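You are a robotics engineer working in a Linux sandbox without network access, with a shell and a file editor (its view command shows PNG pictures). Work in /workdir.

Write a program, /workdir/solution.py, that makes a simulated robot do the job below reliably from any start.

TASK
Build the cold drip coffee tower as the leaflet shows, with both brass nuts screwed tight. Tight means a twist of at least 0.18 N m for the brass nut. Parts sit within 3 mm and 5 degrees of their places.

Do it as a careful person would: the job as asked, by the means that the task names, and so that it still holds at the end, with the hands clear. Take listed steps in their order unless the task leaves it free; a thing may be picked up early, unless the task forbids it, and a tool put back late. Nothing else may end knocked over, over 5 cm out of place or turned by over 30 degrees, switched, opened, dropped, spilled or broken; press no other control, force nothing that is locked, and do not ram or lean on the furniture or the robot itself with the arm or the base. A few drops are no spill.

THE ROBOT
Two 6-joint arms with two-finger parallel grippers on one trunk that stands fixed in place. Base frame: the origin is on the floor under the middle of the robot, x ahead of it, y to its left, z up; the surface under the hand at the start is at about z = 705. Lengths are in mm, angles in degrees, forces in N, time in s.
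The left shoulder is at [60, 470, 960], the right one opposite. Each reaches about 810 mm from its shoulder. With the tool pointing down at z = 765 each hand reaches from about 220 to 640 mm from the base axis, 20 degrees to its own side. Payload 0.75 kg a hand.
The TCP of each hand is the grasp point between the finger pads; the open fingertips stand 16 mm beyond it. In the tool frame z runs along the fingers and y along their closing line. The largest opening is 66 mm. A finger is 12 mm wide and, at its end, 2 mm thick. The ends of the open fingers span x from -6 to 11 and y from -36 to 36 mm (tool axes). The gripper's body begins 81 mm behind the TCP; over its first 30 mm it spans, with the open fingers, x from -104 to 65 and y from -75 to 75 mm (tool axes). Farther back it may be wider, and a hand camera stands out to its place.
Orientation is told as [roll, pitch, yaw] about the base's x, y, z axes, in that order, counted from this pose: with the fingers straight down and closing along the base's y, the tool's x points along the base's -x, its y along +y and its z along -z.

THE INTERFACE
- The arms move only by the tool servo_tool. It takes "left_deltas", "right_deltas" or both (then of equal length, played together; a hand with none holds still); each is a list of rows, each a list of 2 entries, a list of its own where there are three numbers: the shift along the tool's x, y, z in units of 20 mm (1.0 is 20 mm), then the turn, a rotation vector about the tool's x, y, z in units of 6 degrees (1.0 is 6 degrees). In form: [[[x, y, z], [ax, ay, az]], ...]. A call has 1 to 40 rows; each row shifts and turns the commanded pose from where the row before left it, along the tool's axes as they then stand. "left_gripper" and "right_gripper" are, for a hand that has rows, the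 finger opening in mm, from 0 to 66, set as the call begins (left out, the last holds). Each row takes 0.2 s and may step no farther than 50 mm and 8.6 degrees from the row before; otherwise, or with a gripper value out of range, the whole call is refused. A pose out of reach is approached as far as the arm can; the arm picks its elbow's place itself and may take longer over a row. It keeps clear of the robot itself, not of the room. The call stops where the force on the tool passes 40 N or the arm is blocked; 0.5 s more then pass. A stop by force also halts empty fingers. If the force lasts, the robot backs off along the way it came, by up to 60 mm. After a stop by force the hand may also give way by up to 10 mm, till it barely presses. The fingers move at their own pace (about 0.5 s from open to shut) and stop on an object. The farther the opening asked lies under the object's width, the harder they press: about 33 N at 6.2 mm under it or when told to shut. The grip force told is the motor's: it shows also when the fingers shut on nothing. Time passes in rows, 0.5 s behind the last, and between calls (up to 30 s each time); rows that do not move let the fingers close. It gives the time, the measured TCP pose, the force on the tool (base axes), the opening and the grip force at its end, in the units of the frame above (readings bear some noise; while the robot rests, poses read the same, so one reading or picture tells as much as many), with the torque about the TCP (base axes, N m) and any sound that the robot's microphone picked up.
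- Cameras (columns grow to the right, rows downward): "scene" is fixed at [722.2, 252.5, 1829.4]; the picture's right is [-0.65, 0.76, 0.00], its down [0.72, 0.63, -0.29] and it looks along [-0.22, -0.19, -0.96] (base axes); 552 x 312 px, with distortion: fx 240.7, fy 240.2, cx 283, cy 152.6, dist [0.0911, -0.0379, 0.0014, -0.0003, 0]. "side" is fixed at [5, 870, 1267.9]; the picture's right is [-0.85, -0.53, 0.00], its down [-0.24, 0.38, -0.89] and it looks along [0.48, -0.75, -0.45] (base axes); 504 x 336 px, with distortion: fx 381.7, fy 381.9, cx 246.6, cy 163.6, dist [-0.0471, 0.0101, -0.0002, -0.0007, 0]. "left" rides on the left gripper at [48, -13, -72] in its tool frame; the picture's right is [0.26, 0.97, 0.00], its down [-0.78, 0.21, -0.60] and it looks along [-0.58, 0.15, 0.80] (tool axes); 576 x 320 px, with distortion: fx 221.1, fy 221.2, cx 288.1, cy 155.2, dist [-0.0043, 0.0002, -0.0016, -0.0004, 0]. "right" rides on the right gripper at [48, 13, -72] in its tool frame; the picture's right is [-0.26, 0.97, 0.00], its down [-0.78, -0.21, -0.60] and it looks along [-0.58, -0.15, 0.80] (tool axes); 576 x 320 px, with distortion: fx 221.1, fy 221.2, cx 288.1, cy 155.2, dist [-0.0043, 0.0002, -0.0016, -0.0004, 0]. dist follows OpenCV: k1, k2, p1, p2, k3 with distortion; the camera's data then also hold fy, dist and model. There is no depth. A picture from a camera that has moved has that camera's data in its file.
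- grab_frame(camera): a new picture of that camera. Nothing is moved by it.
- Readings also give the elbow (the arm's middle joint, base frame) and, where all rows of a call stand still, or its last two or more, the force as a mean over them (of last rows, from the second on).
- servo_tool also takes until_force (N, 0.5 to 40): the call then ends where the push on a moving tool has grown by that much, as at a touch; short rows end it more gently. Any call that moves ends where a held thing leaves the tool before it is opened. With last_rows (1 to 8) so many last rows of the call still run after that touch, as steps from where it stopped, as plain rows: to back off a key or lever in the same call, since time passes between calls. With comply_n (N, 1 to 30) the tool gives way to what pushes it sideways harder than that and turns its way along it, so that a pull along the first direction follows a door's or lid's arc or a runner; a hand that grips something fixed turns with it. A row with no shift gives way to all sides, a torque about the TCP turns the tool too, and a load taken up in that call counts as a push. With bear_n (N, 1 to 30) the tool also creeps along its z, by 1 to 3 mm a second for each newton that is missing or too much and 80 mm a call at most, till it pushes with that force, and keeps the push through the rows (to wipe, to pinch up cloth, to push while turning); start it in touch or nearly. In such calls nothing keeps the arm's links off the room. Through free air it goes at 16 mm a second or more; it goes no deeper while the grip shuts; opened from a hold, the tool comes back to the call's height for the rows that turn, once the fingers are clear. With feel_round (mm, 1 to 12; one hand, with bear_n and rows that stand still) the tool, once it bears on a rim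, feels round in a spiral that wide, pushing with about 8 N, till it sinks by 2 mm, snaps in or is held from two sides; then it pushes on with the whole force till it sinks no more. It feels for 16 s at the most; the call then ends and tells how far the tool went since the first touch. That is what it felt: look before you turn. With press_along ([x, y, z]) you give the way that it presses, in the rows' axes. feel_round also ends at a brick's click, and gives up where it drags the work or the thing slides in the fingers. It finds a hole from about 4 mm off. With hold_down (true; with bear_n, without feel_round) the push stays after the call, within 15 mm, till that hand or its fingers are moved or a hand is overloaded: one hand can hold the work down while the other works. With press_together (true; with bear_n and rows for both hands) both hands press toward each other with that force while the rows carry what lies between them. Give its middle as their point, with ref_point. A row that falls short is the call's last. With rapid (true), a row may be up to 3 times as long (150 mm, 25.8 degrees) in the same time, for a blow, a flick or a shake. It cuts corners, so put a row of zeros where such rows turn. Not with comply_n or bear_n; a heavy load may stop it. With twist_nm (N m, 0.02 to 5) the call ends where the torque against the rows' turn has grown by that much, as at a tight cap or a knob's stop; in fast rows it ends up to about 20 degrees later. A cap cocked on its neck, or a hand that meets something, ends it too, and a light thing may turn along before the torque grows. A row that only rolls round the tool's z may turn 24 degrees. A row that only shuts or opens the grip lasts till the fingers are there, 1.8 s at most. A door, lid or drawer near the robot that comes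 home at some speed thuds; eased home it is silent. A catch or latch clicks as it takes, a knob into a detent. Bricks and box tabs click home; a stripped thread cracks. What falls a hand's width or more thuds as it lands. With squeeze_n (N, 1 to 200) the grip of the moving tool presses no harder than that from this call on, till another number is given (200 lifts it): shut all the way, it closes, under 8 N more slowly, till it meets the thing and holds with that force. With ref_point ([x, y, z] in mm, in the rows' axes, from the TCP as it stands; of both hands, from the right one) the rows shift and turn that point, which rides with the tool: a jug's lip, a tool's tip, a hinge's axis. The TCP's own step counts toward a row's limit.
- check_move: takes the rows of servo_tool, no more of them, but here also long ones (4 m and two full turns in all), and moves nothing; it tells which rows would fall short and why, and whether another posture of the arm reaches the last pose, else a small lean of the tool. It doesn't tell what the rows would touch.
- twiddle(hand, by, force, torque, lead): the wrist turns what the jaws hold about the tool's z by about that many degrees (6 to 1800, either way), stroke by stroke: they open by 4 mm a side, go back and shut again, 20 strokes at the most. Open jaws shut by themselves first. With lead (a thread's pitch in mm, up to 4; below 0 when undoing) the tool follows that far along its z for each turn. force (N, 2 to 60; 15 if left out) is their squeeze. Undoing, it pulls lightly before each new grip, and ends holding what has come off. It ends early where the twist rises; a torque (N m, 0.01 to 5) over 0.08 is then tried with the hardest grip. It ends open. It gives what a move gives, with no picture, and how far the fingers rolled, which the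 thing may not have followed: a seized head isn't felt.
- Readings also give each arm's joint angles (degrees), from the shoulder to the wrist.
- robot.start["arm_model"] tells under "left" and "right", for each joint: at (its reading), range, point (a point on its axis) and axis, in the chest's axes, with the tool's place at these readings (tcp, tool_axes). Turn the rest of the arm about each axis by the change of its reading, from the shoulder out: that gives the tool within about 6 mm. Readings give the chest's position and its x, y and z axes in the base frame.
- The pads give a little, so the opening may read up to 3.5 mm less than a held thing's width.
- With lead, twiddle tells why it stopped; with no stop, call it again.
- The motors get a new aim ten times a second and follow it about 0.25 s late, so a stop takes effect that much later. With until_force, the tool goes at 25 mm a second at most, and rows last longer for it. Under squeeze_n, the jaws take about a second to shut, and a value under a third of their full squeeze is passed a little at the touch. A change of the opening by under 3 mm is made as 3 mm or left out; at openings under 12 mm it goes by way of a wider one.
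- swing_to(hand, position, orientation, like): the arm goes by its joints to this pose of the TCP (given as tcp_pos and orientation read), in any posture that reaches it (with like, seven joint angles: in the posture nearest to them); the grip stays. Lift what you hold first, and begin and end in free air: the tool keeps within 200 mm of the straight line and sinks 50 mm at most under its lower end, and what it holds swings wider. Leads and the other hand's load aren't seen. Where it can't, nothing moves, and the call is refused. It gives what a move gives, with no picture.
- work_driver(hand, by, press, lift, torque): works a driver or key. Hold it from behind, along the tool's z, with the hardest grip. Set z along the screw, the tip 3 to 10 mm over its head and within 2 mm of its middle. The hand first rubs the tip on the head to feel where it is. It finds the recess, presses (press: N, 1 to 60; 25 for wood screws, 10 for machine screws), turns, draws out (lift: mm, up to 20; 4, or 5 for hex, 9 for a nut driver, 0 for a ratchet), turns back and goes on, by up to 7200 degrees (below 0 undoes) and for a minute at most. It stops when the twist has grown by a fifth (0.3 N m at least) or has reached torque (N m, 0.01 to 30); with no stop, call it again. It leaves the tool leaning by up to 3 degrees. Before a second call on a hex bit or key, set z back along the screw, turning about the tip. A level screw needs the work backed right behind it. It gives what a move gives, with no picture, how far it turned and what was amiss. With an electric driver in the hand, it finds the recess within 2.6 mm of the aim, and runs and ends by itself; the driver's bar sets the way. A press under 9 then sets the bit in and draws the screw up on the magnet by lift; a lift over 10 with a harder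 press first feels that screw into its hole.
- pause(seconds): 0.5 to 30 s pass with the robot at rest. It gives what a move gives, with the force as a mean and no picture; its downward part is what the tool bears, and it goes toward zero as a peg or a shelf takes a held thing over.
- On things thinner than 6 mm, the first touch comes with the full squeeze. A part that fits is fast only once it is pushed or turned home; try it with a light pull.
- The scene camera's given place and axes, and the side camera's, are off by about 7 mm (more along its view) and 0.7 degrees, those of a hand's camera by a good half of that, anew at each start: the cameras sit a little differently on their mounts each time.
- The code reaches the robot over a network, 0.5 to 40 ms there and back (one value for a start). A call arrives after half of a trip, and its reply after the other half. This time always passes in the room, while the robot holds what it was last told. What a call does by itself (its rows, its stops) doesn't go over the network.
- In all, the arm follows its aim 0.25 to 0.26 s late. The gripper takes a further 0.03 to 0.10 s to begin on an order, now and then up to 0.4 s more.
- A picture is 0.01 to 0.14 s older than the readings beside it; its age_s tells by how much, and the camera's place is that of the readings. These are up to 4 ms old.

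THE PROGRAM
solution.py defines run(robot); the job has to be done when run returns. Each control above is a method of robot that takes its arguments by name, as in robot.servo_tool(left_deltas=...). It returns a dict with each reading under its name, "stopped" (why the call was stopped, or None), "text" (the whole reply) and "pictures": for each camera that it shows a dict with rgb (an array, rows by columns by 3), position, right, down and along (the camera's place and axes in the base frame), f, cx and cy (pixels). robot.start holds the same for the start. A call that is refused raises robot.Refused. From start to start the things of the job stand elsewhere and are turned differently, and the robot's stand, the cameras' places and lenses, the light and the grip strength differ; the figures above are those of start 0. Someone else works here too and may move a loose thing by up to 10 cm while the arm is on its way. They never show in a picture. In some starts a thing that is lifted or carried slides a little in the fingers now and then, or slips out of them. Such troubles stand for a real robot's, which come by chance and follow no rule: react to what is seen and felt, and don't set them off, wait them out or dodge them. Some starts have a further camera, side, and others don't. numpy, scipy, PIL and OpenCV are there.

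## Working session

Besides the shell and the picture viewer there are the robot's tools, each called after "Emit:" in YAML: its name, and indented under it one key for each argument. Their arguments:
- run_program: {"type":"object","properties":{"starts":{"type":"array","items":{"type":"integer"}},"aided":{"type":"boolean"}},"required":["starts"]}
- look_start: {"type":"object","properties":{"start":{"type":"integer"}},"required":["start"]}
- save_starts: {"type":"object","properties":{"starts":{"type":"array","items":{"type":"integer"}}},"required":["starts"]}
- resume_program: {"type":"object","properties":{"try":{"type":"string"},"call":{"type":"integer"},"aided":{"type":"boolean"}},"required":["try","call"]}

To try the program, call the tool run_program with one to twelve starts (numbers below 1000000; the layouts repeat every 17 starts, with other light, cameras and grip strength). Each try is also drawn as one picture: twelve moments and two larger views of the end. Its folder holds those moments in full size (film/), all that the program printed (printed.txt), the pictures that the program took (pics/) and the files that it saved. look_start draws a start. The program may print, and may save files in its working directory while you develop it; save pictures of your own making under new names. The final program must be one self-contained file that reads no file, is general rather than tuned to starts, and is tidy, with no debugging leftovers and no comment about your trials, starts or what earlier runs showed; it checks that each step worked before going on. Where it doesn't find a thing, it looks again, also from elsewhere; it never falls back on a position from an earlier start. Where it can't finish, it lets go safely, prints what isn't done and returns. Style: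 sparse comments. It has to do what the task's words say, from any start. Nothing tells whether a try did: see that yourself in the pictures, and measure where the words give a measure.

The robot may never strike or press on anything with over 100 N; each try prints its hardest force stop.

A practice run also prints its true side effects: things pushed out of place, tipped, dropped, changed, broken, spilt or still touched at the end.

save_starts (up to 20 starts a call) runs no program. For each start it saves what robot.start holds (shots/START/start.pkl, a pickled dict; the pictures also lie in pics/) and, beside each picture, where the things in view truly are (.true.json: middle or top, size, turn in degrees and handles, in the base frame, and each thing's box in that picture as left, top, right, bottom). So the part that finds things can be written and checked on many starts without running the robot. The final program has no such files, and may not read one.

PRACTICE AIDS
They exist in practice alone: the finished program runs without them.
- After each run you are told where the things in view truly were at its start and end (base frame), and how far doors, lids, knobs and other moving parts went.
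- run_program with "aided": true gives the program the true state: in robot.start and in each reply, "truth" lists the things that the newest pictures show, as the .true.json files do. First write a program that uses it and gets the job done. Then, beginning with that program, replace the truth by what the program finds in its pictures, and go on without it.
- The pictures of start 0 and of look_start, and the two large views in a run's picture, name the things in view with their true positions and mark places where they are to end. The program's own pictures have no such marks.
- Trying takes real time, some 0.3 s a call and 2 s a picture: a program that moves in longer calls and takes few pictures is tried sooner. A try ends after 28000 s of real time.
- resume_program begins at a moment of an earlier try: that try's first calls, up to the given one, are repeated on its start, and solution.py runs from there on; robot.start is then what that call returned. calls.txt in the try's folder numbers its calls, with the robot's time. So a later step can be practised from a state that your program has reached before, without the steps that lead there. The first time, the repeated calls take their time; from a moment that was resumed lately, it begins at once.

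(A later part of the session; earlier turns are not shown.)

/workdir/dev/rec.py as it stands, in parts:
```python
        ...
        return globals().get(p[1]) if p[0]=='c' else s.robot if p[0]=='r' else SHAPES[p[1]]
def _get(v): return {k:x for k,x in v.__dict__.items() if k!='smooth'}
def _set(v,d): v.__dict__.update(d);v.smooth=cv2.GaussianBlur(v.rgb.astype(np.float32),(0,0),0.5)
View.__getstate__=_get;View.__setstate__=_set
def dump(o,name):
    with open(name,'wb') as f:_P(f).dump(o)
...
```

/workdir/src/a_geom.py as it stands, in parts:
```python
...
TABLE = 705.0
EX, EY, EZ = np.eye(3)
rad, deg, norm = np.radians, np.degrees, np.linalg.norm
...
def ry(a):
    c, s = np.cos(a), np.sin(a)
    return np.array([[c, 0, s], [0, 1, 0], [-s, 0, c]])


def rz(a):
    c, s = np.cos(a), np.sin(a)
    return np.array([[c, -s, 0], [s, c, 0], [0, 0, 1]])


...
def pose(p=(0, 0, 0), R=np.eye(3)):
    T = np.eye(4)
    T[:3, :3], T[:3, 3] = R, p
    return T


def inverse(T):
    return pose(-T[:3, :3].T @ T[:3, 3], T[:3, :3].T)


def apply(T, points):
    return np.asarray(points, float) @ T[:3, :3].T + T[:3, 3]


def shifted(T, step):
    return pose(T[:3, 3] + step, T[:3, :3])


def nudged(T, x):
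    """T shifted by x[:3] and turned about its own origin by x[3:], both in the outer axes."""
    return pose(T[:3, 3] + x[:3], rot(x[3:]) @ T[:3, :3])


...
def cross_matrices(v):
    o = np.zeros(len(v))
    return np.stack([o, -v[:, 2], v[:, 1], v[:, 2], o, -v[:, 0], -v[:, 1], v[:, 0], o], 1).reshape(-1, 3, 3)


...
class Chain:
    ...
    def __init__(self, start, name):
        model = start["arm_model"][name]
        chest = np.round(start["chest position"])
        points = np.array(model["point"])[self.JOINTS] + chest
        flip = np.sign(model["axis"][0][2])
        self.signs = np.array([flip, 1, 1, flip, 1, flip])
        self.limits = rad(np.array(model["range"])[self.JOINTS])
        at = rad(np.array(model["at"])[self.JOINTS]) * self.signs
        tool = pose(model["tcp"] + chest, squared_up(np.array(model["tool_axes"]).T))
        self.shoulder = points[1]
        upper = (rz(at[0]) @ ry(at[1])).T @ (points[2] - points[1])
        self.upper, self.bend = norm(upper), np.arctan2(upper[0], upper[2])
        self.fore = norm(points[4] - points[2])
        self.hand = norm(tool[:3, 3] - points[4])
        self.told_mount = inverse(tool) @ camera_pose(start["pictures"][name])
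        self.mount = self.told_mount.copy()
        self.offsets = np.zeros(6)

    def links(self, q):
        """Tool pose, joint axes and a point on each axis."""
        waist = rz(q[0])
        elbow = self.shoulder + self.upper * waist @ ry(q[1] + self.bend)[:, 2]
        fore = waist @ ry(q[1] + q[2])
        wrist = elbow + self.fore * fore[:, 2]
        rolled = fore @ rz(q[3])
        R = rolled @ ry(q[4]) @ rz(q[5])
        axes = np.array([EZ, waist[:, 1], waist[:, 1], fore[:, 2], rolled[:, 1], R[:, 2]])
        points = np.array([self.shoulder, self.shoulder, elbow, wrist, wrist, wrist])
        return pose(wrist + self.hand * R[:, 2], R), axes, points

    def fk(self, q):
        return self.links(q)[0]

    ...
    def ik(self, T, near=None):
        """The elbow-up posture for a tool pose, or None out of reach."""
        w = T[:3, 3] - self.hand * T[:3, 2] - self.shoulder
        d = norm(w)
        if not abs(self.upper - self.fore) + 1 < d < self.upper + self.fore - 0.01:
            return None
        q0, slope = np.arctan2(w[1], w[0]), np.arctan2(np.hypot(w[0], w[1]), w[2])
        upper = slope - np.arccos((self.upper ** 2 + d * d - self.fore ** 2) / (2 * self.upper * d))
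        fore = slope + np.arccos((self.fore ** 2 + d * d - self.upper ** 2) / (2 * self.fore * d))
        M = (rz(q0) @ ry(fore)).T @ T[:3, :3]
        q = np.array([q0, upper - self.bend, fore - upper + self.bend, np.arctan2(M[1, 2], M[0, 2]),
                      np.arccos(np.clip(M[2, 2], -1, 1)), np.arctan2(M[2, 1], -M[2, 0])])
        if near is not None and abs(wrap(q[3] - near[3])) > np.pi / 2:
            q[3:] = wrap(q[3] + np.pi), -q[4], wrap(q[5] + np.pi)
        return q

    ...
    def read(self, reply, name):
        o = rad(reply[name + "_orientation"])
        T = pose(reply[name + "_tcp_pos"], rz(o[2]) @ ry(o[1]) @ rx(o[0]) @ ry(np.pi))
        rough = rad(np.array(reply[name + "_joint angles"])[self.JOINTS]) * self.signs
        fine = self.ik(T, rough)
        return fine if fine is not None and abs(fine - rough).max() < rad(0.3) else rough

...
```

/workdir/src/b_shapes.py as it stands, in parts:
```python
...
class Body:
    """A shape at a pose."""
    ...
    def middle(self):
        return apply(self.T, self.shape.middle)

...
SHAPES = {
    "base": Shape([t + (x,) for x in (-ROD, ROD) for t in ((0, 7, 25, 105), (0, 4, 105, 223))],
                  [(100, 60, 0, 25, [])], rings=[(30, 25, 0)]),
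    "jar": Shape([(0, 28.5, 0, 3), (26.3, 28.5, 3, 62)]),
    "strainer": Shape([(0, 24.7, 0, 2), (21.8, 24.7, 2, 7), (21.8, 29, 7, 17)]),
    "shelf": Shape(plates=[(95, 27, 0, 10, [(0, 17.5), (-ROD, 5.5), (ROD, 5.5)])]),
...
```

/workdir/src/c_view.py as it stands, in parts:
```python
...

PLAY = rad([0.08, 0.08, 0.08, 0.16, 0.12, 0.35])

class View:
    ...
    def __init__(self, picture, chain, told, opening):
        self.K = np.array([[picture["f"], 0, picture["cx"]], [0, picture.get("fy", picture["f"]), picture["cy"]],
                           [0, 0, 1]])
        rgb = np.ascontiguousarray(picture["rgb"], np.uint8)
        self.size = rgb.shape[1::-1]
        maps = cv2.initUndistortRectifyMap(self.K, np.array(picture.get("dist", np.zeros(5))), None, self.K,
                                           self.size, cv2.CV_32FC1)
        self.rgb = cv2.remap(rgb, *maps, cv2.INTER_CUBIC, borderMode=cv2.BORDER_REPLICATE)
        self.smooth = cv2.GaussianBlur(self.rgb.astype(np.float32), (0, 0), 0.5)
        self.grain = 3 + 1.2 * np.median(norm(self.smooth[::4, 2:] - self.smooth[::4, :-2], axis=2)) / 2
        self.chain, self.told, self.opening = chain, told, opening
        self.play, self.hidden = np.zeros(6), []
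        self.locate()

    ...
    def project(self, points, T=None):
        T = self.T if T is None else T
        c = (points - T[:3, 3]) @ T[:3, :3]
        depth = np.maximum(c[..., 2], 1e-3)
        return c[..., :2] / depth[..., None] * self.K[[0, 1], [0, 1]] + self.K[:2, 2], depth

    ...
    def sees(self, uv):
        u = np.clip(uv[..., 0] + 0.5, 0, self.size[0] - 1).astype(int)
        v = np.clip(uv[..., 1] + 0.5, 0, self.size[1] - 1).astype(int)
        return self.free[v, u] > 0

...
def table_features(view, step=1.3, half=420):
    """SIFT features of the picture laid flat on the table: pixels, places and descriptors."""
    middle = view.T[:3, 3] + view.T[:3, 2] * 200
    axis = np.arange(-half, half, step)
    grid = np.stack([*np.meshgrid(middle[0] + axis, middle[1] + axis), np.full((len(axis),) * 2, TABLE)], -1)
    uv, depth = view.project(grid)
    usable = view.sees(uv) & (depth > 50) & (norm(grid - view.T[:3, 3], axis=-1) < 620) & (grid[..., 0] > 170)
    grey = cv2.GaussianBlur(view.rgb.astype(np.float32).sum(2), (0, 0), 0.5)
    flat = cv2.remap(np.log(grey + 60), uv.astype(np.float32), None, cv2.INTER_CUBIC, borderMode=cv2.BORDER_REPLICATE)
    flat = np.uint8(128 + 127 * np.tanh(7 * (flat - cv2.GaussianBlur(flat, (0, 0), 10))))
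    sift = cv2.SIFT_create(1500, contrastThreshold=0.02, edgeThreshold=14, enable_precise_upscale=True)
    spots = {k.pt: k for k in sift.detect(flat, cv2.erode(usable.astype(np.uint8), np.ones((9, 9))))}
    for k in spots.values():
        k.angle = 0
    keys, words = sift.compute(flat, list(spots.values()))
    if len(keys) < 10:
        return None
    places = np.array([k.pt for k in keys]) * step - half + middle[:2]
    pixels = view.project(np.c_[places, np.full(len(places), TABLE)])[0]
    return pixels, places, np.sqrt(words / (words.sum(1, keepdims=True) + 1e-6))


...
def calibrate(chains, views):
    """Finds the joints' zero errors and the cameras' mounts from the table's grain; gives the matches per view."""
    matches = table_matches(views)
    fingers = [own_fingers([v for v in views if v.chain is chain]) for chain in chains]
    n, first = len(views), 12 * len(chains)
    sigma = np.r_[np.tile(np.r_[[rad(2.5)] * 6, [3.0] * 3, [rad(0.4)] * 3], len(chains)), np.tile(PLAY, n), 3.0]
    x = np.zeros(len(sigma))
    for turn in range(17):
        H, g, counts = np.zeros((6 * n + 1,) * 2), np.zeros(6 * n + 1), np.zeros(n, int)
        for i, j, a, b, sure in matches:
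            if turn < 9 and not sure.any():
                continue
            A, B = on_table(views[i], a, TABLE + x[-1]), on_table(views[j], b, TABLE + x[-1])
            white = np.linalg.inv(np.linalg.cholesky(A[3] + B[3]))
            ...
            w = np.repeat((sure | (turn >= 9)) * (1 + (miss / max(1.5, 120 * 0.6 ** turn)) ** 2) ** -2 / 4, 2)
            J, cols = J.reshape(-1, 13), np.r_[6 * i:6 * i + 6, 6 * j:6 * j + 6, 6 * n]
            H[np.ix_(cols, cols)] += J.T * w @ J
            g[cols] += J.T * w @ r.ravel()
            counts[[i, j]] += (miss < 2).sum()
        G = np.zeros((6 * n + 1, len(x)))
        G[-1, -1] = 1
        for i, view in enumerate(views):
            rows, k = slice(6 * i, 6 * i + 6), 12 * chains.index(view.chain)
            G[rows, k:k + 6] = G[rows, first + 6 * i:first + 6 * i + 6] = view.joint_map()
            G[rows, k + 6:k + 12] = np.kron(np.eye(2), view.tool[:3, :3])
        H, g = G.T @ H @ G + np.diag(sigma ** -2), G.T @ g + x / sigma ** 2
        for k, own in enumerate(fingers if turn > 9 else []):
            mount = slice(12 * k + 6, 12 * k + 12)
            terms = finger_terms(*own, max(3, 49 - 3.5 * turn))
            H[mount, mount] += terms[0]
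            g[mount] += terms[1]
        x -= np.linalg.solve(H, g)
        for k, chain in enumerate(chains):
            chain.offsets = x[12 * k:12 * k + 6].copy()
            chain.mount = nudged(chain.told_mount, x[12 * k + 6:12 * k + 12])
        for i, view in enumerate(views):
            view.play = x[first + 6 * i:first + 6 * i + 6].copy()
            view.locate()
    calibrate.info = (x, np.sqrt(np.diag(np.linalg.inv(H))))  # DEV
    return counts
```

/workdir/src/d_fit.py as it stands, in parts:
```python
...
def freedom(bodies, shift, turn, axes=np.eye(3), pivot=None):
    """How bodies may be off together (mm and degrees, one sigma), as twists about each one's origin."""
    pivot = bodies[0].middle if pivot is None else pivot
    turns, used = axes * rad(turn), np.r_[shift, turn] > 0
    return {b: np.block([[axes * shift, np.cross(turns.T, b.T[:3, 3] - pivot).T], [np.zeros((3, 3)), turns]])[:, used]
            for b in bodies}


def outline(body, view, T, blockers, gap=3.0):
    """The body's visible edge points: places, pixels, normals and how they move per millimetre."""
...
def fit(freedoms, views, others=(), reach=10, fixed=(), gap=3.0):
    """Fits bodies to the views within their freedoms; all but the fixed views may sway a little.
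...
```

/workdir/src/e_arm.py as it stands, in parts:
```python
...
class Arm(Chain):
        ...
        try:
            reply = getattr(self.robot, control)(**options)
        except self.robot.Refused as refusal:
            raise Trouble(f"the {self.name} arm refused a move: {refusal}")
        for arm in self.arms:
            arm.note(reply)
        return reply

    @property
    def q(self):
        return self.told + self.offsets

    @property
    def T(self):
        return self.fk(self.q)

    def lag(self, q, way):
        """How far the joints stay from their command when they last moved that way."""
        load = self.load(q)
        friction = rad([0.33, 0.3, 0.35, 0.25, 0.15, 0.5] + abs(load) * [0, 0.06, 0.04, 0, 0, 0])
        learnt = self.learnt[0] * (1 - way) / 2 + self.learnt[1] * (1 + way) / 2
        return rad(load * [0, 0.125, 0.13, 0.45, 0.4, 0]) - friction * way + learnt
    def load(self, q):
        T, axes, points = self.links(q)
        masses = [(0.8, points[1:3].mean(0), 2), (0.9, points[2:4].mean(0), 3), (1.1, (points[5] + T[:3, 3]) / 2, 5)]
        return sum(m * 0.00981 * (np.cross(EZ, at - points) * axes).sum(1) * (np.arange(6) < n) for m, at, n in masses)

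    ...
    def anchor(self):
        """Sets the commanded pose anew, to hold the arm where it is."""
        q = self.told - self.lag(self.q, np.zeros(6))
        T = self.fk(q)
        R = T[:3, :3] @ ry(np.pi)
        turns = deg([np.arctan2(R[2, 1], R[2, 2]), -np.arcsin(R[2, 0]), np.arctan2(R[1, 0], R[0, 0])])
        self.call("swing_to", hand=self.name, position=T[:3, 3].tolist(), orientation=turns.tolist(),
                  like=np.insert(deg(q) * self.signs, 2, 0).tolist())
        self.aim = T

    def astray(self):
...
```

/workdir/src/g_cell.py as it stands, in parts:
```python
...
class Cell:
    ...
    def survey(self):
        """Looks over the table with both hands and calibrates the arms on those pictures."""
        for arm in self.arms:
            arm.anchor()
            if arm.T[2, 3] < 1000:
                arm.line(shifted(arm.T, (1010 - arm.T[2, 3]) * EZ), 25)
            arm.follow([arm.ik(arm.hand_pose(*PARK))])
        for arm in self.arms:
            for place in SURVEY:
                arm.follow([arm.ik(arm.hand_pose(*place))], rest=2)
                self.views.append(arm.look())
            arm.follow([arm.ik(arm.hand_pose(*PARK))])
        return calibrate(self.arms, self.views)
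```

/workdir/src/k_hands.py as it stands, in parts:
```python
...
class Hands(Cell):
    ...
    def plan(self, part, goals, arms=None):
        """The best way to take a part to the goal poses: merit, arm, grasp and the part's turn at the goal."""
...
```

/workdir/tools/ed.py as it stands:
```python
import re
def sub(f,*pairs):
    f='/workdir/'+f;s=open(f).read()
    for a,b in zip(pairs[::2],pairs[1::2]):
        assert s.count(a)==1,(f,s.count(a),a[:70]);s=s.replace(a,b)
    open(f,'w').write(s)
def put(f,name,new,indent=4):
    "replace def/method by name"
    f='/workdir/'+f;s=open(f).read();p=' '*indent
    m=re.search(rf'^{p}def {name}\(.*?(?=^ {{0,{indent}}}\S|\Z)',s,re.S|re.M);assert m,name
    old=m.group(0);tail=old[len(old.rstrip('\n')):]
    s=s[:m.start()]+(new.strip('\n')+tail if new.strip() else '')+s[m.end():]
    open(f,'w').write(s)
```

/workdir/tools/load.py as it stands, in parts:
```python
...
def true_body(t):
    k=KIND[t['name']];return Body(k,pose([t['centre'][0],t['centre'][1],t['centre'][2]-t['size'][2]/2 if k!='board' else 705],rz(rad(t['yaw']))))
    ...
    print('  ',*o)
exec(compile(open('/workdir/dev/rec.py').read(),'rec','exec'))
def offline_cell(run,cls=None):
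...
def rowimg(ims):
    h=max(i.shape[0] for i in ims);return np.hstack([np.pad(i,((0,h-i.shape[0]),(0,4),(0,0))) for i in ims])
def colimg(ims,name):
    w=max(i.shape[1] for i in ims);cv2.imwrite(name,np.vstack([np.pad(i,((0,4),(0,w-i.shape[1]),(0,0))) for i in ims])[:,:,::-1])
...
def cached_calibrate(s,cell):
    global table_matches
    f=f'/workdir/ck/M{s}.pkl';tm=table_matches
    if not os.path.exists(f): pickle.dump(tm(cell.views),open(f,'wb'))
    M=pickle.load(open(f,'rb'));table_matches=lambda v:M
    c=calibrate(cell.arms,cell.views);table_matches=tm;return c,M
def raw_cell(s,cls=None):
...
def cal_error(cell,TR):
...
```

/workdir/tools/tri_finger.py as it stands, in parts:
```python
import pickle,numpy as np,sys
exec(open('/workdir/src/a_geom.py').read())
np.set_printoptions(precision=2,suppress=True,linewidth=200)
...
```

```bash
cd /workdir && cp -r src src_old4 && cat > /tmp/e.py <<'E'
exec(open('/workdir/tools/ed.py').read())
sub('src/a_geom.py','''        self.shoulder = points[1]
''','''        self.told_stand = self.stand = pose(points[1])
''','''    def links(self, q):
''','''    @property
    def shoulder(self):
        return self.stand[:3, 3]

    def links(self, q):
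''','waist = rz(q[0])\n','waist = self.stand[:3, :3] @ rz(q[0])\n','np.array([EZ, waist[:, 1]','np.array([waist[:, 2], waist[:, 1]',
'''        w = T[:3, 3] - self.hand * T[:3, 2] - self.shoulder
''','''        w = (T[:3, 3] - self.hand * T[:3, 2] - self.shoulder) @ self.stand[:3, :3]
''','M = (rz(q0) @ ry(fore)).T','M = (self.stand[:3, :3] @ rz(q0) @ ry(fore)).T',
'fine = self.ik(T, rough)','fine = self.ik(self.stand @ inverse(self.told_stand) @ T, rough)')
sub('src/e_arm.py','''        T = self.fk(q)
        R = T[:3, :3] @ ry(np.pi)
''','''        self.aim = self.fk(q)
        T = self.told_stand @ inverse(self.stand) @ self.aim
        R = T[:3, :3] @ ry(np.pi)
''','''like=np.insert(deg(q) * self.signs, 2, 0).tolist())
        self.aim = T
''','''like=np.insert(deg(q) * self.signs, 2, 0).tolist())
''')
sub('src/c_view.py','PLAY = rad([0.08, 0.08, 0.08, 0.16, 0.12, 0.35])','''PLAY = rad([0.03, 0.03, 0.03, 0.06, 0.05, 0.12])
# How far an arm's joint zeros, camera mount and stand may be off.
ERRORS = np.r_[rad([0.8, 0.4, 0.4, 2.5, 2, 2]), 3, 3, 3.5, rad([0.3] * 3), 5, 3, 1, rad([0.25, 0.25, 0.01])]''',
"Finds the joints' zero errors and the cameras' mounts from the table's grain","Finds the arms' errors from the table's grain",
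'n, first = len(views), 12 * len(chains)','n, first = len(views), 18 * len(chains)',
'np.tile(np.r_[[rad(2.5)] * 6, [3.0] * 3, [rad(0.4)] * 3], len(chains)), np.tile(PLAY, n), 3.0]','np.tile(ERRORS, len(chains)), np.tile(PLAY, n), 1.5]',
'12 * chains.index(view.chain)','18 * chains.index(view.chain)',
'''np.kron(np.eye(2), view.tool[:3, :3])
''','''np.kron(np.eye(2), view.tool[:3, :3])
            G[rows, k + 12:k + 18] = np.eye(6)
            G[6 * i:6 * i + 3, k + 15:k + 18] = cross_matrices((view.chain.shoulder - view.T[:3, 3])[None])[0]
''','mount = slice(12 * k + 6, 12 * k + 12)','mount = slice(18 * k + 6, 18 * k + 12)',
'''        for k, chain in enumerate(chains):
            chain.offsets = x[12 * k:12 * k + 6].copy()
            chain.mount = nudged(chain.told_mount, x[12 * k + 6:12 * k + 12])
''','''        for chain, (zeros, mount, stand) in zip(chains, x[:first].reshape(-1, 3, 6).copy()):
            chain.offsets, chain.mount, chain.stand = zeros, nudged(chain.told_mount, mount), nudged(chain.told_stand, stand)
''')
sub('src/g_cell.py','''        return calibrate(self.arms, self.views)
''','''        counts = calibrate(self.arms, self.views)
        for arm in self.arms:
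            arm.anchor()
        return counts
''')
E
python /tmp/e.py; cat > /tmp/a.py <<'E'
exec(open('tools/load.py').read())
for s in map(int,sys.argv[1:]):
    cell,TR=raw_cell(s);t=time.time();c,M=cached_calibrate(s,cell);x,sd=calibrate.info
    print(s,'n',c.sum(),c.min(),'st',x[12:14].round(1),x[30:32].round(1),'tab',x[-1].round(1),'play',deg(x[36:-1].reshape(-1,6).std(0)).max().round(2),cal_error(cell,TR),flush=True)
E
(python /tmp/a.py 0 2 4 6 8 10 12 14 16 > /tmp/o1 & python /tmp/a.py 1 3 5 7 9 11 13 15 > /tmp/o2; wait); cat /tmp/o1 /tmp/o2 | sed 's/  */ /g'
```

```text
0 n 6654 98 st [-3.6 -0.1] [3.6 0.1] tab 0.4 play 0.03 err mean [ 1.05 -0.7 -2.59] sd [2.12 0.93 2.27] max [3.9 2.16 8.05] score 0.73
2 n 7618 79 st [-2.9 0.4] [ 2.9 -0.4] tab 0.2 play 0.04 err mean [-1.29 8.03 -1.37] sd [3.08 1.26 1.56] max [ 7.03 10.05 4.16] score 0.71
4 n 10438 142 st [ 4.3 -0. ] [-4.3 0. ] tab 1.2 play 0.04 err mean [ 0.38 -1.22 -0.53] sd [0.63 0.49 0.75] max [1.3 2.11 1.74] score 0.74
6 n 11068 120 st [-0.4 1. ] [ 0.4 -1. ] tab 1.0 play 0.04 err mean [-3.39 2.93 -1.1 ] sd [2.34 0.7 2.01] max [6.85 3.9 4.92] score 0.76
8 n 10786 171 st [ 0.1 -1.5] [-0.1 1.5] tab 0.1 play 0.05 err mean [-2.94 4.12 -1.39] sd [2.85 0.78 1.08] max [7.85 5.99 4.31] score 0.79
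10 n 8568 96 st [2.1 2.5] [-2.1 -2.5] tab 1.4 play 0.03 err mean [-0.56 -0.3 -1.05] sd [1.02 0.52 1.49] max [2.22 1.11 3.82] score 0.75
12 n 5466 45 st [2. 0.9] [-2. -0.9] tab 3.7 play 0.07 err mean [-3.31 -2.32 -2.75] sd [1.14 1.12 1.73] max [4.76 4.64 5.01] score 0.74
14 n 6712 98 st [-3.8 -0.2] [3.8 0.2] tab 1.7 play 0.09 err mean [ 3.09 0.35 -0.57] sd [0.89 2.74 1.3 ] max [4.15 4.97 2.48] score 0.75
16 n 7974 92 st [0.4 0.2] [-0.4 -0.2] tab 1.0 play 0.03 err mean [ 1.11 -0.41 -0.88] sd [0.66 0.24 1.24] max [2.51 0.8 2.95] score 0.74
1 n 13624 336 st [-1.3 0.5] [ 1.3 -0.5] tab 1.0 play 0.04 err mean [-6.63 0.67 -1.04] sd [0.99 0.54 1.21] max [8.73 1.9 3.39] score 0.77
3 n 7944 119 st [0.6 0.1] [-0.6 -0.1] tab 1.6 play 0.04 err mean [-0.21 2.46 -0.25] sd [1.6 0.57 0.67] max [3.21 3.46 1.11] score 0.76
5 n 6816 134 st [-1.2 -0.4] [1.2 0.4] tab 0.6 play 0.04 err mean [-0.6 1.99 -1.91] sd [1.07 0.74 1.34] max [2.39 3.81 3.93] score 0.74
7 n 7988 149 st [ 1.1 -0.9] [-1.1 0.9] tab 0.6 play 0.02 err mean [ 3.48 -2.7 -1.55] sd [1.25 0.47 1.58] max [5.07 3.47 4.61] score 0.73
9 n 4874 36 st [1.2 1.3] [-1.2 -1.3] tab 1.1 play 0.04 err mean [-5.36 0.76 -3.31] sd [1.1 0.64 2.31] max [7.1 1.78 7.04] score 0.80
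11 n 7844 65 st [ 1.2 -2.8] [-1.2 2.8] tab 1.5 play 0.03 err mean [ 6.69 -3.06 -0.95] sd [1.32 0.3 1.39] max [9.16 3.52 4.06] score 0.76
13 n 9120 92 st [5. 0.7] [-5. -0.7] tab 1.5 play 0.04 err mean [ 4.37 -0.34 -0.5 ] sd [0.48 0.36 1.08] max [5.15 1.12 2.43] score 0.75
15 n 10452 179 st [ 1.1 -0.5] [-1.1 0.5] tab 0.3 play 0.04 err mean [-1.63 0.9 -1.41] sd [0.99 0.63 1.32] max [3.22 2.31 3.29] score 0.75
```

```bash
cd /workdir && rm -f v/*.png ck/F.pkl ck/PP.pkl ck/fing.pkl ck/base0.pkl; cat > tools/mkcal.py <<'E'
exec(open('tools/load.py').read())
for s in map(int,sys.argv[1:]):
    cell,TR=raw_cell(s);c,M=cached_calibrate(s,cell);cell.TR=TR;dump(cell,f'ck/cal{s}.pkl')
E
(python tools/mkcal.py 0 2 4 6 8 10 12 14 16 & python tools/mkcal.py 1 3 5 7 9 11 13 15; wait)
cat > /tmp/a.py <<'E'
exec(open('tools/load.py').read())
import warnings;warnings.simplefilter('ignore')
rows=[]
for s in (0,6,9,10,13):
    cell=load(f'ck/cal{s}.pkl');ims=[]
    for z in (722,748):
        X,Y=np.meshgrid(np.arange(800,170,-1.8),np.arange(760,-700,-1.8),indexing='ij');P=np.stack([X,Y,X*0+z],-1);A=[]
        for v in cell.views:
            uv,d=v.project(P);ok=v.sees(uv)&(d>50)&(norm(P-v.T[:3,3],axis=-1)<600)
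            c=cv2.remap(v.smooth,uv.astype(np.float32),None,cv2.INTER_LINEAR);c[~ok]=np.nan;A.append(c)
        ims.append(np.nan_to_num(np.nanmean(A,0)).astype(np.uint8))
    rows.append(rowimg(ims))
colimg(rows,'v/a.png')
E
python /tmp/a.py
```

```text
(no output)
```

View /workdir/v/a.png

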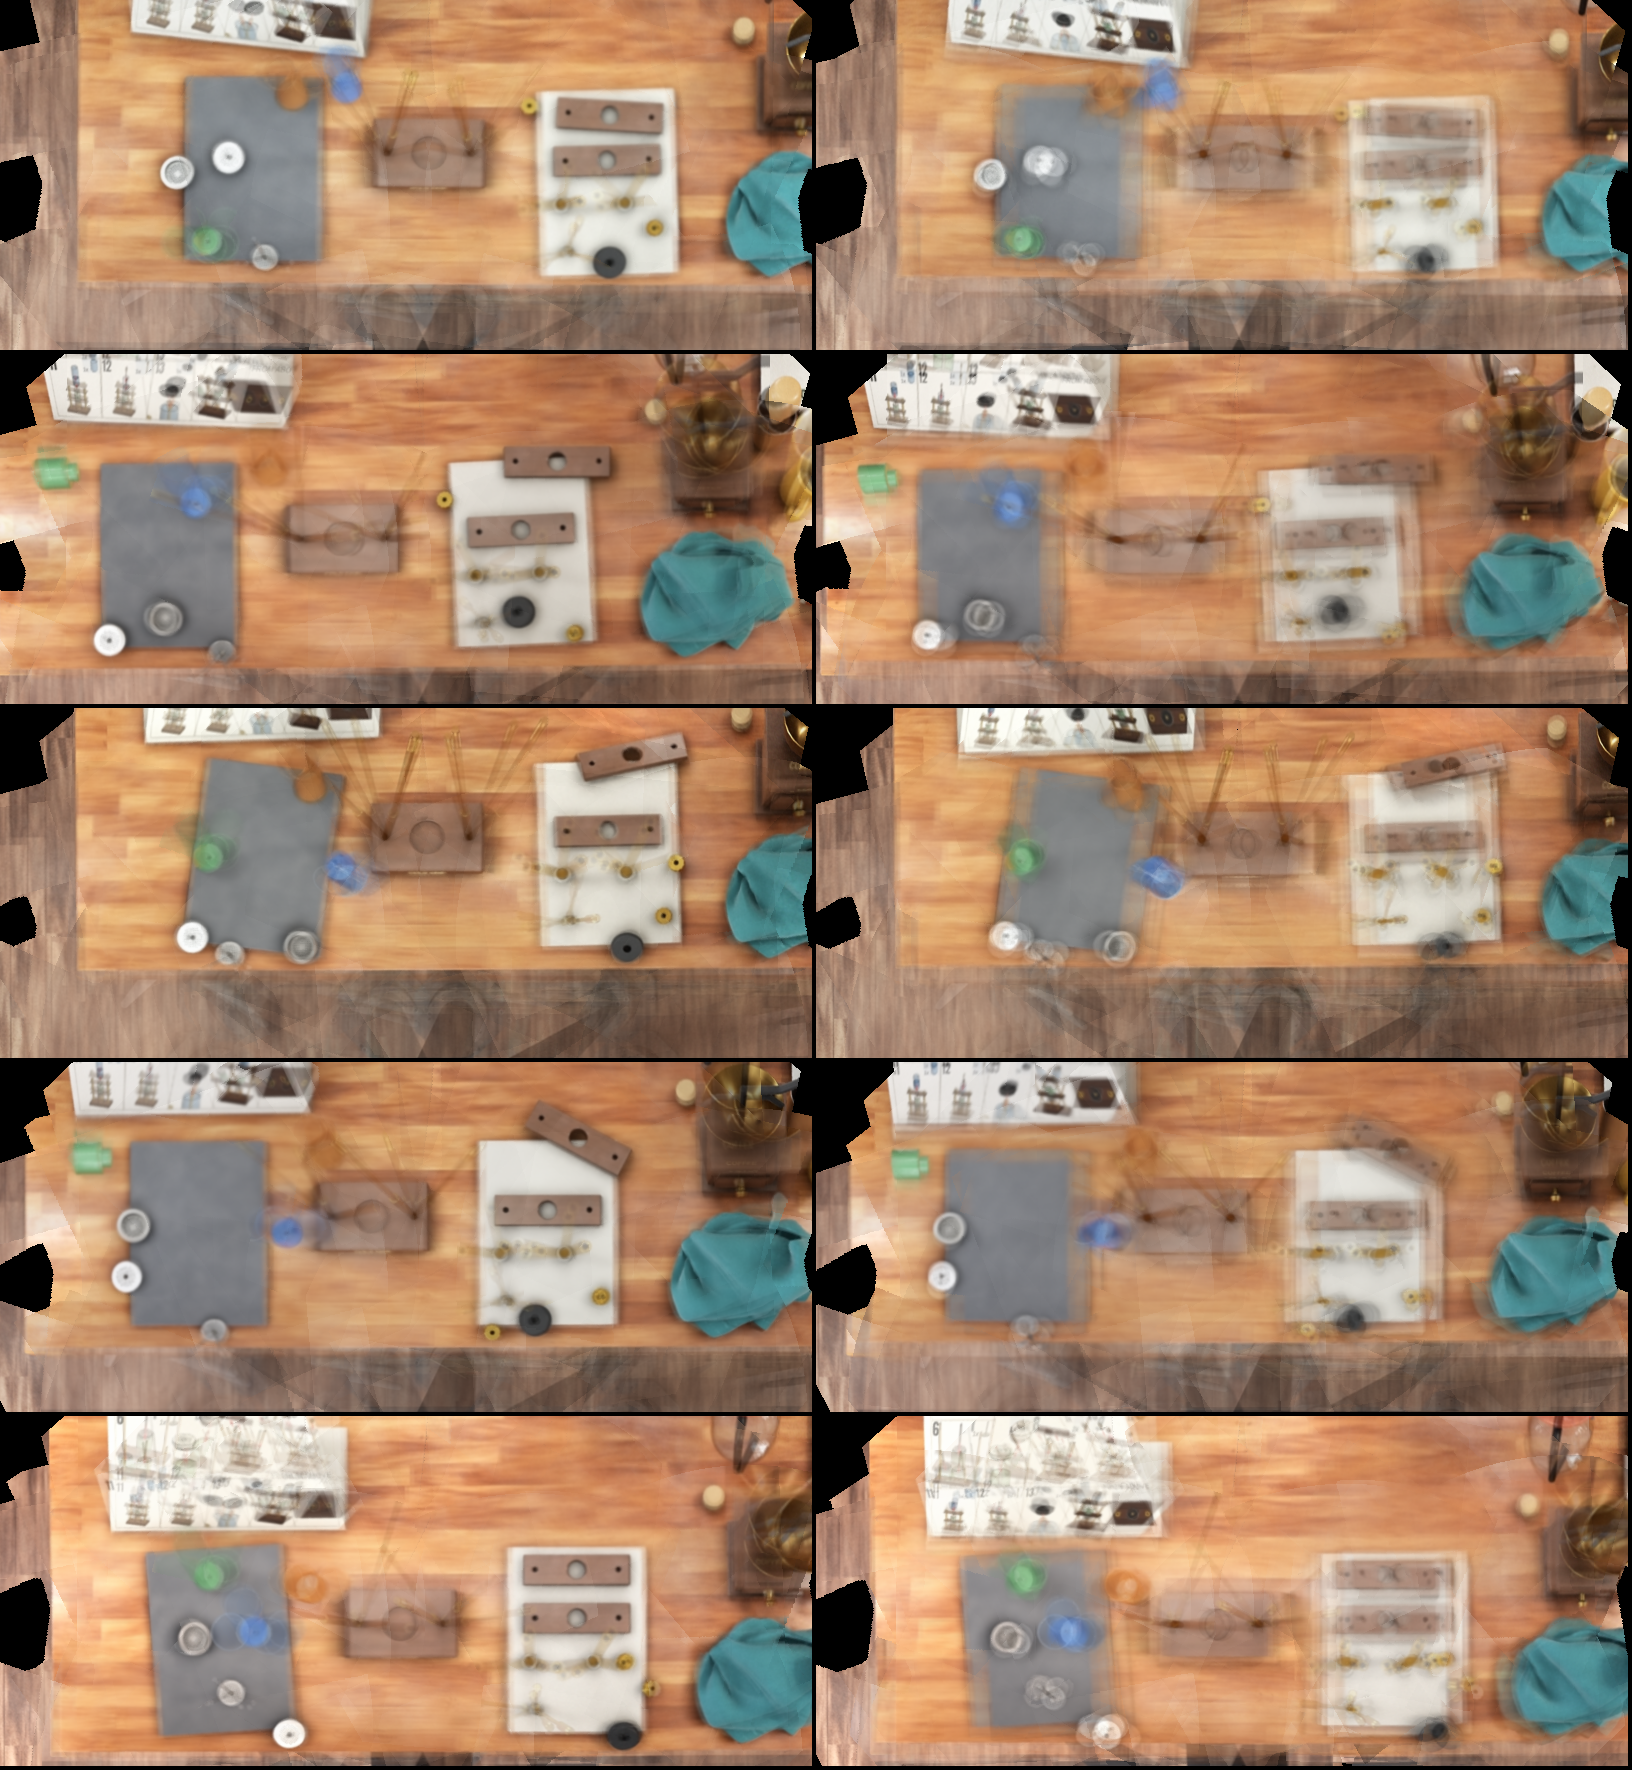

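```bash
cd /workdir && cat > src/d_locate.py <<'E'


# ---------------------------------------------------------------- searching for a pose

def ridges(view):
    """How much each pixel stands out as an edge, for eight directions of its normal."""
    if view.ridges is None:
        dx, dy = (cv2.Sobel(view.smooth, -1, 1 - k, k, ksize=1, scale=0.5) for k in (0, 1))
        xx, xy, yy = (dx * dx).sum(2), (dx * dy).sum(2), (dy * dy).sum(2)
        maps = []
        for a in np.arange(8) * np.pi / 8:
            across = np.float32(xx * np.cos(a) ** 2 + xy * np.sin(2 * a) + yy * np.sin(a) ** 2)
            edge = np.float32(across / (across + view.grain ** 2 + 3 * (xx + yy - across)))
            maps.append(cv2.GaussianBlur(edge, (0, 0), 0.6) - cv2.GaussianBlur(edge, (0, 0), 4))
        view.ridges = np.int8(np.clip(maps, -1, 1) * 120) * np.int8(view.free)
    return view.ridges


def sweep(bodies, views, others, offsets):
    """The offset at which the bodies' outlines lie best on edges, with its merit."""
    total, count = np.zeros(len(offsets)), 20
    for view, body in itertools.product(views, bodies):
        _, uv, normal, _ = outline(body, view, view.T, bodies + others + view.hidden, 4.5)
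        shifts = view.project(body.middle + offsets)[0] - view.project(body.middle)[0]
        u, v = (np.clip(np.float32(uv[:, k] + 0.5) + np.float32(shifts[:, k, None]), 0, view.size[k] - 1).astype(np.int32)
                for k in (0, 1))
        direction = np.round(np.arctan2(normal[:, 1], normal[:, 0]) * 8 / np.pi).astype(int) % 8
        total += ridges(view)[direction, v, u].sum(1) / 120
        count += len(uv)
    return total.max() / count ** 0.75, offsets[total.argmax()]


def lattice(half, step, heights=(0,)):
    axis = np.arange(-(half // step), half // step + 1) * step
    return np.array(list(itertools.product(axis, axis, heights)), float)


def best_views(views, point, count):
    """The nearest views that show a point."""
    probes = point + lattice(20, 20)
    showing = [(norm(v.T[:3, 3] - point) / share, v) for v in views
               if (share := v.sees(v.project(probes)[0]).mean()) > 0.3]
    return [v for _, v in sorted(showing, key=lambda s: s[0])[:count]]


def leanings(*tilts):
    """Orientations tilted by these angles toward all sides."""
    return [rz(a) @ ry(rad(tilt)) for tilt in tilts
            for a in np.linspace(0, 2 * np.pi, max(1, round(26 * np.sin(rad(tilt)))), endpoint=False)]


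def resting(kind, place, R):
    """The part with its middle over a place and its lowest point on the table."""
    shape = SHAPES[kind]
    return pose([*(place[:2] - R[:2] @ shape.middle), TABLE - (shape.fixed[:, :3] @ R[2]).min()], R)


def lowest(body):
    return apply(body.T, body.shape.fixed[:, :3])[:, 2].min()


def locate(kind, place, turns, views, others, half=12):
    """The part that fits the views best near a place, in one of these orientations or close to it."""
    views = best_views(views, np.r_[place[:2], TABLE + 25], 9)
    others = [b for b in others if b.kind != "board" and norm((b.middle[:2] - place[:2])) < 90 + b.shape.radius]
    offsets, trials = lattice(half, 2, (0, 4.5, 9)), []
    for R in turns:
        body = Body(kind, resting(kind, place, R))
        merit, offset = sweep([body], views[:6], others, offsets)
        trials.append((merit, shifted(body.T, offset)))
    found = [Body(kind, T) for _, T in sorted(trials, key=lambda t: -t[0])[:3]]
    turn = {"shelf": (6, 1.5, 2), "base": (0.2, 0.2, 2), "board": (0.1, 0.1, 1.5)}.get(kind, (5, 5, 0))
    for body in found:
        fit([freedom([body], (2, 2, 2), turn, body.T[:3, :3])], views, others, 6, views)
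        body.merit = body.score * body.seen ** 0.1 - 0.02 * max(abs(lowest(body) - TABLE - 4.5) - 7, 0)
    return max(found, key=lambda b: b.merit)
E
python - <<'E'
exec(open('/workdir/tools/ed.py').read())
sub('src/c_view.py','self.play, self.hidden = np.zeros(6), []','self.play, self.hidden, self.ridges = np.zeros(6), [], None')
sub('dev/rec.py',"if k!='smooth'}","if k not in('smooth','ridges')}","v.__dict__.update(d);","v.__dict__.update(d);v.ridges=None;")
E
cat > tools/mktrue.py <<'E'
exec(open('tools/load.py').read())
for s in map(int,sys.argv[1:]):
    cell=load(f'ck/cal{s}.pkl');TR=cell.TR;B=[true_body(t) for t in TR];o=f'{s}:';t0=time.time()
    for k in np.argsort([-b.shape.radius for b in B]):
        b,t=B[k],TR[k];O=[x for x in B if x is not b];c=np.array(t['centre'])
        if b.kind in('shelf','base','board'): r=locate(b.kind,c,[rz(rad(t['yaw']))],cell.views,O)
        else: r=locate(b.kind,c,leanings(0,12,24) if t['tilt']<30 else leanings(36,48,62,76,90),cell.views,O)
        B[k]=r;e=deg(r.tilt)-t['tilt'];o+=f" {b.kind[:3]} {r.score:.2f}"+(f"(t{t['tilt']}e{e:.0f})" if abs(e)>3 else '')+(f"[z{(r.middle-c)[2]:.0f}]" if abs(r.middle-c)[2]>3.5 and b.kind!='board' else '')
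    print(o,f'{time.time()-t0:.0f}s',flush=True);dump(B,f'ck/true{s}.pkl')
E
(python tools/mktrue.py 0 2 4 6 8 10 12 14 16 > /tmp/o1 & python tools/mktrue.py 1 3 5 7 9 11 13 15 > /tmp/o2; wait); cat /tmp/o1 /tmp/o2 | sed 's/ 0\./ ./g'
```

```text
0: boa .71 boa .79 bas .68 she .78 she .81(t0e3) val .56 tan .61 sle .63 sle .62 jar .58 cup .71 fil .76 str .79 lid .74(t0e5) spr .81 nut .80(t0e6) nut .64 3s
2: boa .69 boa .72 bas .70 she .77 she .84 val .62 tan .62 sle .66 sle .64 jar .62 cup .66 fil .78 str .82 lid .75 spr .84 nut .66 nut .77(t0e5) 3s
4: boa .68 boa .78 bas .72 she .81 she .75 val .61 tan .68 sle .65 sle .70 jar .62 cup .69 fil .79 str .76 lid .70 spr .81 nut .71 nut .74 3s
6: boa .74 boa .79 bas .71 she .79 she .72 val .59 tan .66 sle .68 sle .69 jar .55 cup .53 fil .67 str .81 lid .78(t0e3) spr .80 nut .74 nut .69(t13e8) 4s
8: boa .78 boa .83 bas .73 she .83 she .84 val .60 tan .69 sle .69 sle .71 jar .59 cup .62 fil .74 str .85 lid .74 spr .81(t0e3) nut .79 nut .82 4s
10: boa .67 boa .78 bas .66 she .83(t0e3) she .71 val .65 tan .58 sle .70 sle .68 jar .52 cup .52 fil .75 str .82 lid .77 spr .84(t21e-7) nut .78(t0e5) nut .69 4s
12: boa .66 boa .75 bas .66 she .72[z-4] she .73[z-5] val .55[z-4] tan .66 sle .67 sle .69[z-4] jar .52 cup .61 fil .69 str .88 lid .60(t14e3) spr .74 nut .71[z-4] nut .67(t0e5)[z-4] 3s
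14: boa .81 boa .59 bas .62 she .82 she .79 val .59 tan .57[z-4] sle .68 sle .69 jar .50 cup .53[z-12] fil .58[z-5] str .64[z-5] lid .81 spr .61 nut .66(t0e10) nut .70(t0e6) 3s
16: boa .64 boa .75 bas .70 she .82 she .78 val .64 tan .64 sle .69 sle .67 jar .57 cup .66 fil .76 str .81 lid .79(t0e3) spr .77 nut .76 nut .70(t11e6) 3s
1: boa .68 boa .76 bas .74 she .79 she .77 val .61 tan .74 sle .68 sle .71 jar .61 cup .66 fil .78 str .79 lid .78 spr .82 nut .75(t0e6) nut .82 3s
3: boa .70 boa .80 bas .69 she .81 she .81(t0e3) val .63 tan .63 sle .70 sle .72 jar .63 cup .70 fil .75 str .83 lid .71(t19e4) spr .77 nut .73(t13e4) nut .75 3s
5: boa .70 boa .74 bas .68 she .80 she .77 val .61 tan .62 sle .69 sle .66 jar .66 cup .57 fil .77 str .79 lid .74(t0e4) spr .77 nut .76 nut .79 3s
7: boa .69 boa .80 bas .69 she .81 she .84 val .66 tan .60 sle .63 sle .68 jar .60 cup .62 fil .79 str .79 lid .85(t0e4) spr .84 nut .62 nut .77(t0e6) 3s
9: boa .66 boa .74 bas .71 she .82[z-4] she .72[z-6] val .62[z-4] tan .67 sle .71[z-4] sle .64[z-4] jar .63 cup .69 fil .77 str .83 lid .77[z-4] spr .83 nut .71(t0e10)[z-7] nut .79(t0e5)[z-5] 4s
11: boa .70 boa .79 bas .72 she .71 she .82 val .59 tan .61 sle .67 sle .66 jar .60 cup .60 fil .77 str .83 lid .76 spr .87(t0e8) nut .75(t0e4) nut .77(t0e5) 3s
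13: boa .78 boa .80 bas .72 she .79 she .80(t0e3) val .59 tan .72 sle .65 sle .67 jar .65 cup .66 fil .77 str .82 lid .68(t23e3) spr .81 nut .77(t0e9) nut .56(t41e5) 4s
15: boa .68 boa .78 bas .71 she .79 she .85 val .61 tan .61 sle .71 sle .70 jar .57 cup .63 fil .72 str .80 lid .75 spr .76 nut .82 nut .76 4s
```

```bash
cd /workdir && python - <<'E'
exec(open('/workdir/tools/ed.py').read())
sub('src/c_view.py','''    grey = cv2.GaussianBlur(view.rgb''','''    tint = cv2.remap(cv2.GaussianBlur(view.smooth, (0, 0), 2), uv.astype(np.float32), None, cv2.INTER_LINEAR)
    usable &= tint[..., 0] - tint[..., 2] > 0.07 * tint.sum(2)
    grey = cv2.GaussianBlur(view.rgb''','np.ones((9, 9))))}','np.ones((11, 11))))}')
E
rm ck/M*.pkl; cat > tools/mkcal.py <<'E'
exec(open('tools/load.py').read())
for s in map(int,sys.argv[1:]):
    cell,TR=raw_cell(s);c,M=cached_calibrate(s,cell);cell.TR=TR;dump(cell,f'ck/cal{s}.pkl');x,sd=calibrate.info
    print(s,'n',c.sum(),c.min(),'tab',x[-1].round(1),'play',deg(x[36:-1].reshape(-1,6).std(0)).max().round(2),cal_error(cell,TR),flush=True)
E
(python tools/mkcal.py 0 2 4 6 8 10 12 14 16 > /tmp/o1 & python tools/mkcal.py 1 3 5 7 9 11 13 15 > /tmp/o2; wait); cat /tmp/o1 /tmp/o2 | sed 's/  */ /g'
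```

```text
0 n 5226 71 tab 0.2 play 0.03 err mean [ 1.06 -0.81 -2.22] sd [2. 0.8 1.86] max [4.02 2.18 6.19] score 0.72
2 n 6590 66 tab 0.1 play 0.03 err mean [-1.22 8.13 -1.3 ] sd [3.15 1.25 1.52] max [ 7.02 10.25 3.85] score 0.71
4 n 8780 102 tab 0.9 play 0.04 err mean [ 0.47 -1.11 -0.5 ] sd [0.63 0.48 0.7 ] max [1.4 2.03 1.62] score 0.74
6 n 9838 102 tab 0.8 play 0.03 err mean [-3.42 3.04 -1.07] sd [2.3 0.65 2.03] max [6.86 3.95 4.95] score 0.76
8 n 9152 114 tab -0.1 play 0.04 err mean [-2.97 4.15 -1.31] sd [2.82 0.75 1.11] max [7.8 5.9 4.33] score 0.79
10 n 7212 73 tab 1.1 play 0.03 err mean [-0.29 -0.41 -0.85] sd [1.04 0.38 1.45] max [2.06 0.9 3.36] score 0.75
12 n 4690 49 tab 1.3 play 0.04 err mean [-1.87 -2.25 -0.34] sd [1.08 0.44 1.22] max [3.12 3.39 2.48] score 0.73
14 n 6074 37 tab 1.0 play 0.03 err mean [ 5.29 1.18 -0.18] sd [1.18 0.58 1.1 ] max [7.71 2.59 2.77] score 0.76
16 n 6622 70 tab 0.8 play 0.03 err mean [ 1.25 -0.46 -0.92] sd [0.68 0.25 1.28] max [2.73 0.88 3.16] score 0.75
1 n 12134 283 tab 0.8 play 0.03 err mean [-6.64 0.52 -1. ] sd [0.91 0.53 1.19] max [8.66 1.67 3.28] score 0.77
3 n 6708 93 tab 1.1 play 0.03 err mean [ 0.02 2.6 -0.44] sd [1.78 0.59 0.94] max [3.06 3.64 2.59] score 0.76
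5 n 5444 107 tab 0.8 play 0.03 err mean [-0.41 2.08 -1.3 ] sd [1.06 0.73 1.22] max [2.21 3.97 3.33] score 0.73
7 n 6748 141 tab 0.5 play 0.02 err mean [ 3.44 -2.71 -1.5 ] sd [1.2 0.47 1.54] max [4.94 3.5 4.5 ] score 0.73
9 n 3742 32 tab 0.0 play 0.04 err mean [-5.61 0.61 -2.83] sd [1.04 0.68 1.82] max [7.2 2.02 6.57] score 0.80
11 n 6188 61 tab 1.2 play 0.03 err mean [ 6.68 -3.11 -0.23] sd [1.44 0.31 1.25] max [9.46 3.72 3.07] score 0.75
13 n 7614 87 tab 1.4 play 0.03 err mean [ 4.71 -0.26 -0.2 ] sd [0.47 0.35 0.96] max [5.47 0.99 1.82] score 0.75
15 n 8850 158 tab 0.3 play 0.03 err mean [-1.6 1.04 -1.2 ] sd [0.99 0.6 1.29] max [3.22 2.42 3.01] score 0.75
```

```bash
cd /workdir && (python tools/mktrue.py 0 2 4 6 8 10 12 14 16 > /tmp/o1 & python tools/mktrue.py 1 3 5 7 9 11 13 15 > /tmp/o2; wait); grep -h '^14\|^12' /tmp/o1 | sed 's/ 0\./ ./g'; cat > src/d_mosaic.py <<'E'


# ---------------------------------------------------------------- finding the things

PITCH = 2.5
PLAN = np.stack(np.meshgrid(np.arange(170, 860, PITCH), np.arange(-800, 800, PITCH), indexing="ij"), -1)


def tones(rgb):
    """Lightness, redness and blueness, as logarithms."""
    r, g, b = np.moveaxis(np.log(rgb + 12), -1, 0)
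    return np.stack([(r + g + b) / 3, r - g, b - g], -1)


def laid_flat(view, plan, z):
    """The view's colours at the plan's points at a height, and the weight of each."""
    points = np.dstack([plan, np.full(plan.shape[:2], z)])
    uv, depth = view.project(points)
    weight = view.sees(uv) * (depth > 50) * np.clip((680 - norm(points - view.T[:3, 3], axis=2)) / 250, 0, 1)
    return cv2.remap(view.smooth, uv.astype(np.float32), None, cv2.INTER_LINEAR), weight.astype(np.float32)


def wood_tone(views):
    flats = [laid_flat(view, PLAN[76:200:3, 90:530:3], TABLE) for view in views]
    seen = tones(np.vstack([rgb[weight > 0] for rgb, weight in flats]))
    return np.median(seen[seen[:, 1] - seen[:, 2] > 0.3], axis=0)


def mosaic(views, plan, z):
    """The mean tones of the views at a height, counted from those of the wood; NaN where none sees."""
    total, weights = 0, 0
    for view in views:
        rgb, weight = laid_flat(view, plan, z)
        total, weights = total + (tones(rgb) - view.chain.wood) * weight[..., None], weights + weight
    return np.where(weights[..., None] > 0.2, total / (weights[..., None] + 1e-6), np.nan)
E
cat > /tmp/a.py <<'E'
exec(open('tools/load.py').read())
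D=collections.defaultdict(list)
for s in range(17):
    cell=load(f'ck/cal{s}.pkl');B=load(f'ck/true{s}.pkl')
    for a in cell.arms:a.wood=wood_tone([v for v in cell.views if v.chain is a]);D['wood'].append(a.wood)
    for b in B:
        k=b.kind;m=b.middle
        z,r={'jar':(738,20),'cup':(738,18),'tank':(738,20),'filter':(714,18),'sleeve':(765,7),'valve':(800,5),'nut':(724,11),'base':(730,0),'shelf':(724,0),'board':(714,0)}.get(k,(725,24))
        P=lattice(r,2)[:,:2] if r else None
        if r:P=P[norm(P,axis=1)<r]+m[:2]
        else:
            d=b.shape.plates[0];P=apply(b.T,lattice(1,.1)*[d[0]*.9,d[1]*.8,0])[:,:2]
        M=mosaic(cell.views,P[None],z)[0]
        D[k+('LR'[int(m[1]<0)] if k=='board' else '')].append(np.nanmedian(M,0) if not r else np.nanmean(M,0))
    M=mosaic(cell.views,PLAN[76:200:3,90:530:3],738).reshape(-1,3);M=M[M[:,1]-M[:,2]>-.3];D['bg sd'].append(M.std(0))
for k,v in D.items(): v=np.array(v);print(k.ljust(9),v.mean(0),v.std(0),v.min(0),v.max(0))
E
python /tmp/a.py
```

```text
12: boa .70 boa .75 bas .70 she .75 she .72 val .60 tan .69 sle .71 sle .69 jar .55 cup .64 fil .72 str .88 lid .66(t14e4) spr .79 nut .73 nut .69(t0e7) 4s
14: boa .84 boa .76 bas .71 she .82 she .80 val .60 tan .69 sle .69 sle .71 jar .61 cup .67 fil .74 str .80 lid .83 spr .76 nut .67(t0e3) nut .70 4s
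wood      [ 5.01  0.3  -0.33] [0.07 0.03 0.03] [ 4.84  0.24 -0.43] [ 5.16  0.37 -0.28]
jar       [-0.11  0.05 -0.09] [0.06 0.03 0.03] [-0.25 -0.   -0.17] [ 0.02  0.12 -0.03]
strainer  [ 0.03 -0.28  0.31] [0.09 0.02 0.01] [-0.07 -0.3   0.29] [ 0.26 -0.25  0.33]
cup       [-0.   -0.59  0.07] [0.08 0.04 0.03] [-0.12 -0.68 -0.  ] [ 0.23 -0.53  0.11]
filter    [ 0.11 -0.26  0.31] [0.09 0.02 0.02] [-0.14 -0.3   0.27] [ 0.24 -0.21  0.33]
spreader  [ 0.46 -0.29  0.33] [0.04 0.01 0.02] [ 0.36 -0.32  0.3 ] [ 0.52 -0.28  0.37]
tank      [ 0.04 -0.48  0.59] [0.04 0.05 0.04] [-0.05 -0.58  0.54] [ 0.11 -0.39  0.66]
valve     [-0.28  0.   -0.38] [0.07 0.04 0.04] [-0.44 -0.08 -0.46] [-0.16  0.09 -0.33]
lid       [-0.73 -0.28  0.3 ] [0.16 0.02 0.02] [-1.11 -0.31  0.27] [-0.6  -0.23  0.34]
shelf     [-0.06 -0.07  0.17] [0.04 0.03 0.02] [-0.15 -0.12  0.12] [ 0.03 -0.02  0.2 ]
sleeve    [-0.27 -0.02 -0.36] [0.05 0.03 0.03] [-0.42 -0.07 -0.42] [-0.18  0.06 -0.28]
nut       [-0.25 -0.06 -0.41] [0.1  0.03 0.03] [-0.53 -0.13 -0.47] [ 0.    0.02 -0.29]
boardL    [-0.06 -0.31  0.37] [0.03 0.02 0.01] [-0.15 -0.33  0.34] [ 0.   -0.28  0.39]
base      [-0.09 -0.06  0.17] [0.04 0.02 0.01] [-0.18 -0.09  0.16] [-0.02 -0.03  0.2 ]
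boardR    [ 0.3  -0.25  0.25] [0.07 0.03 0.01] [ 0.2  -0.31  0.22] [ 0.43 -0.21  0.28]
bg sd     [0.17 0.07 0.08] [0.04 0.   0.  ] [0.12 0.06 0.07] [0.26 0.07 0.09]
```

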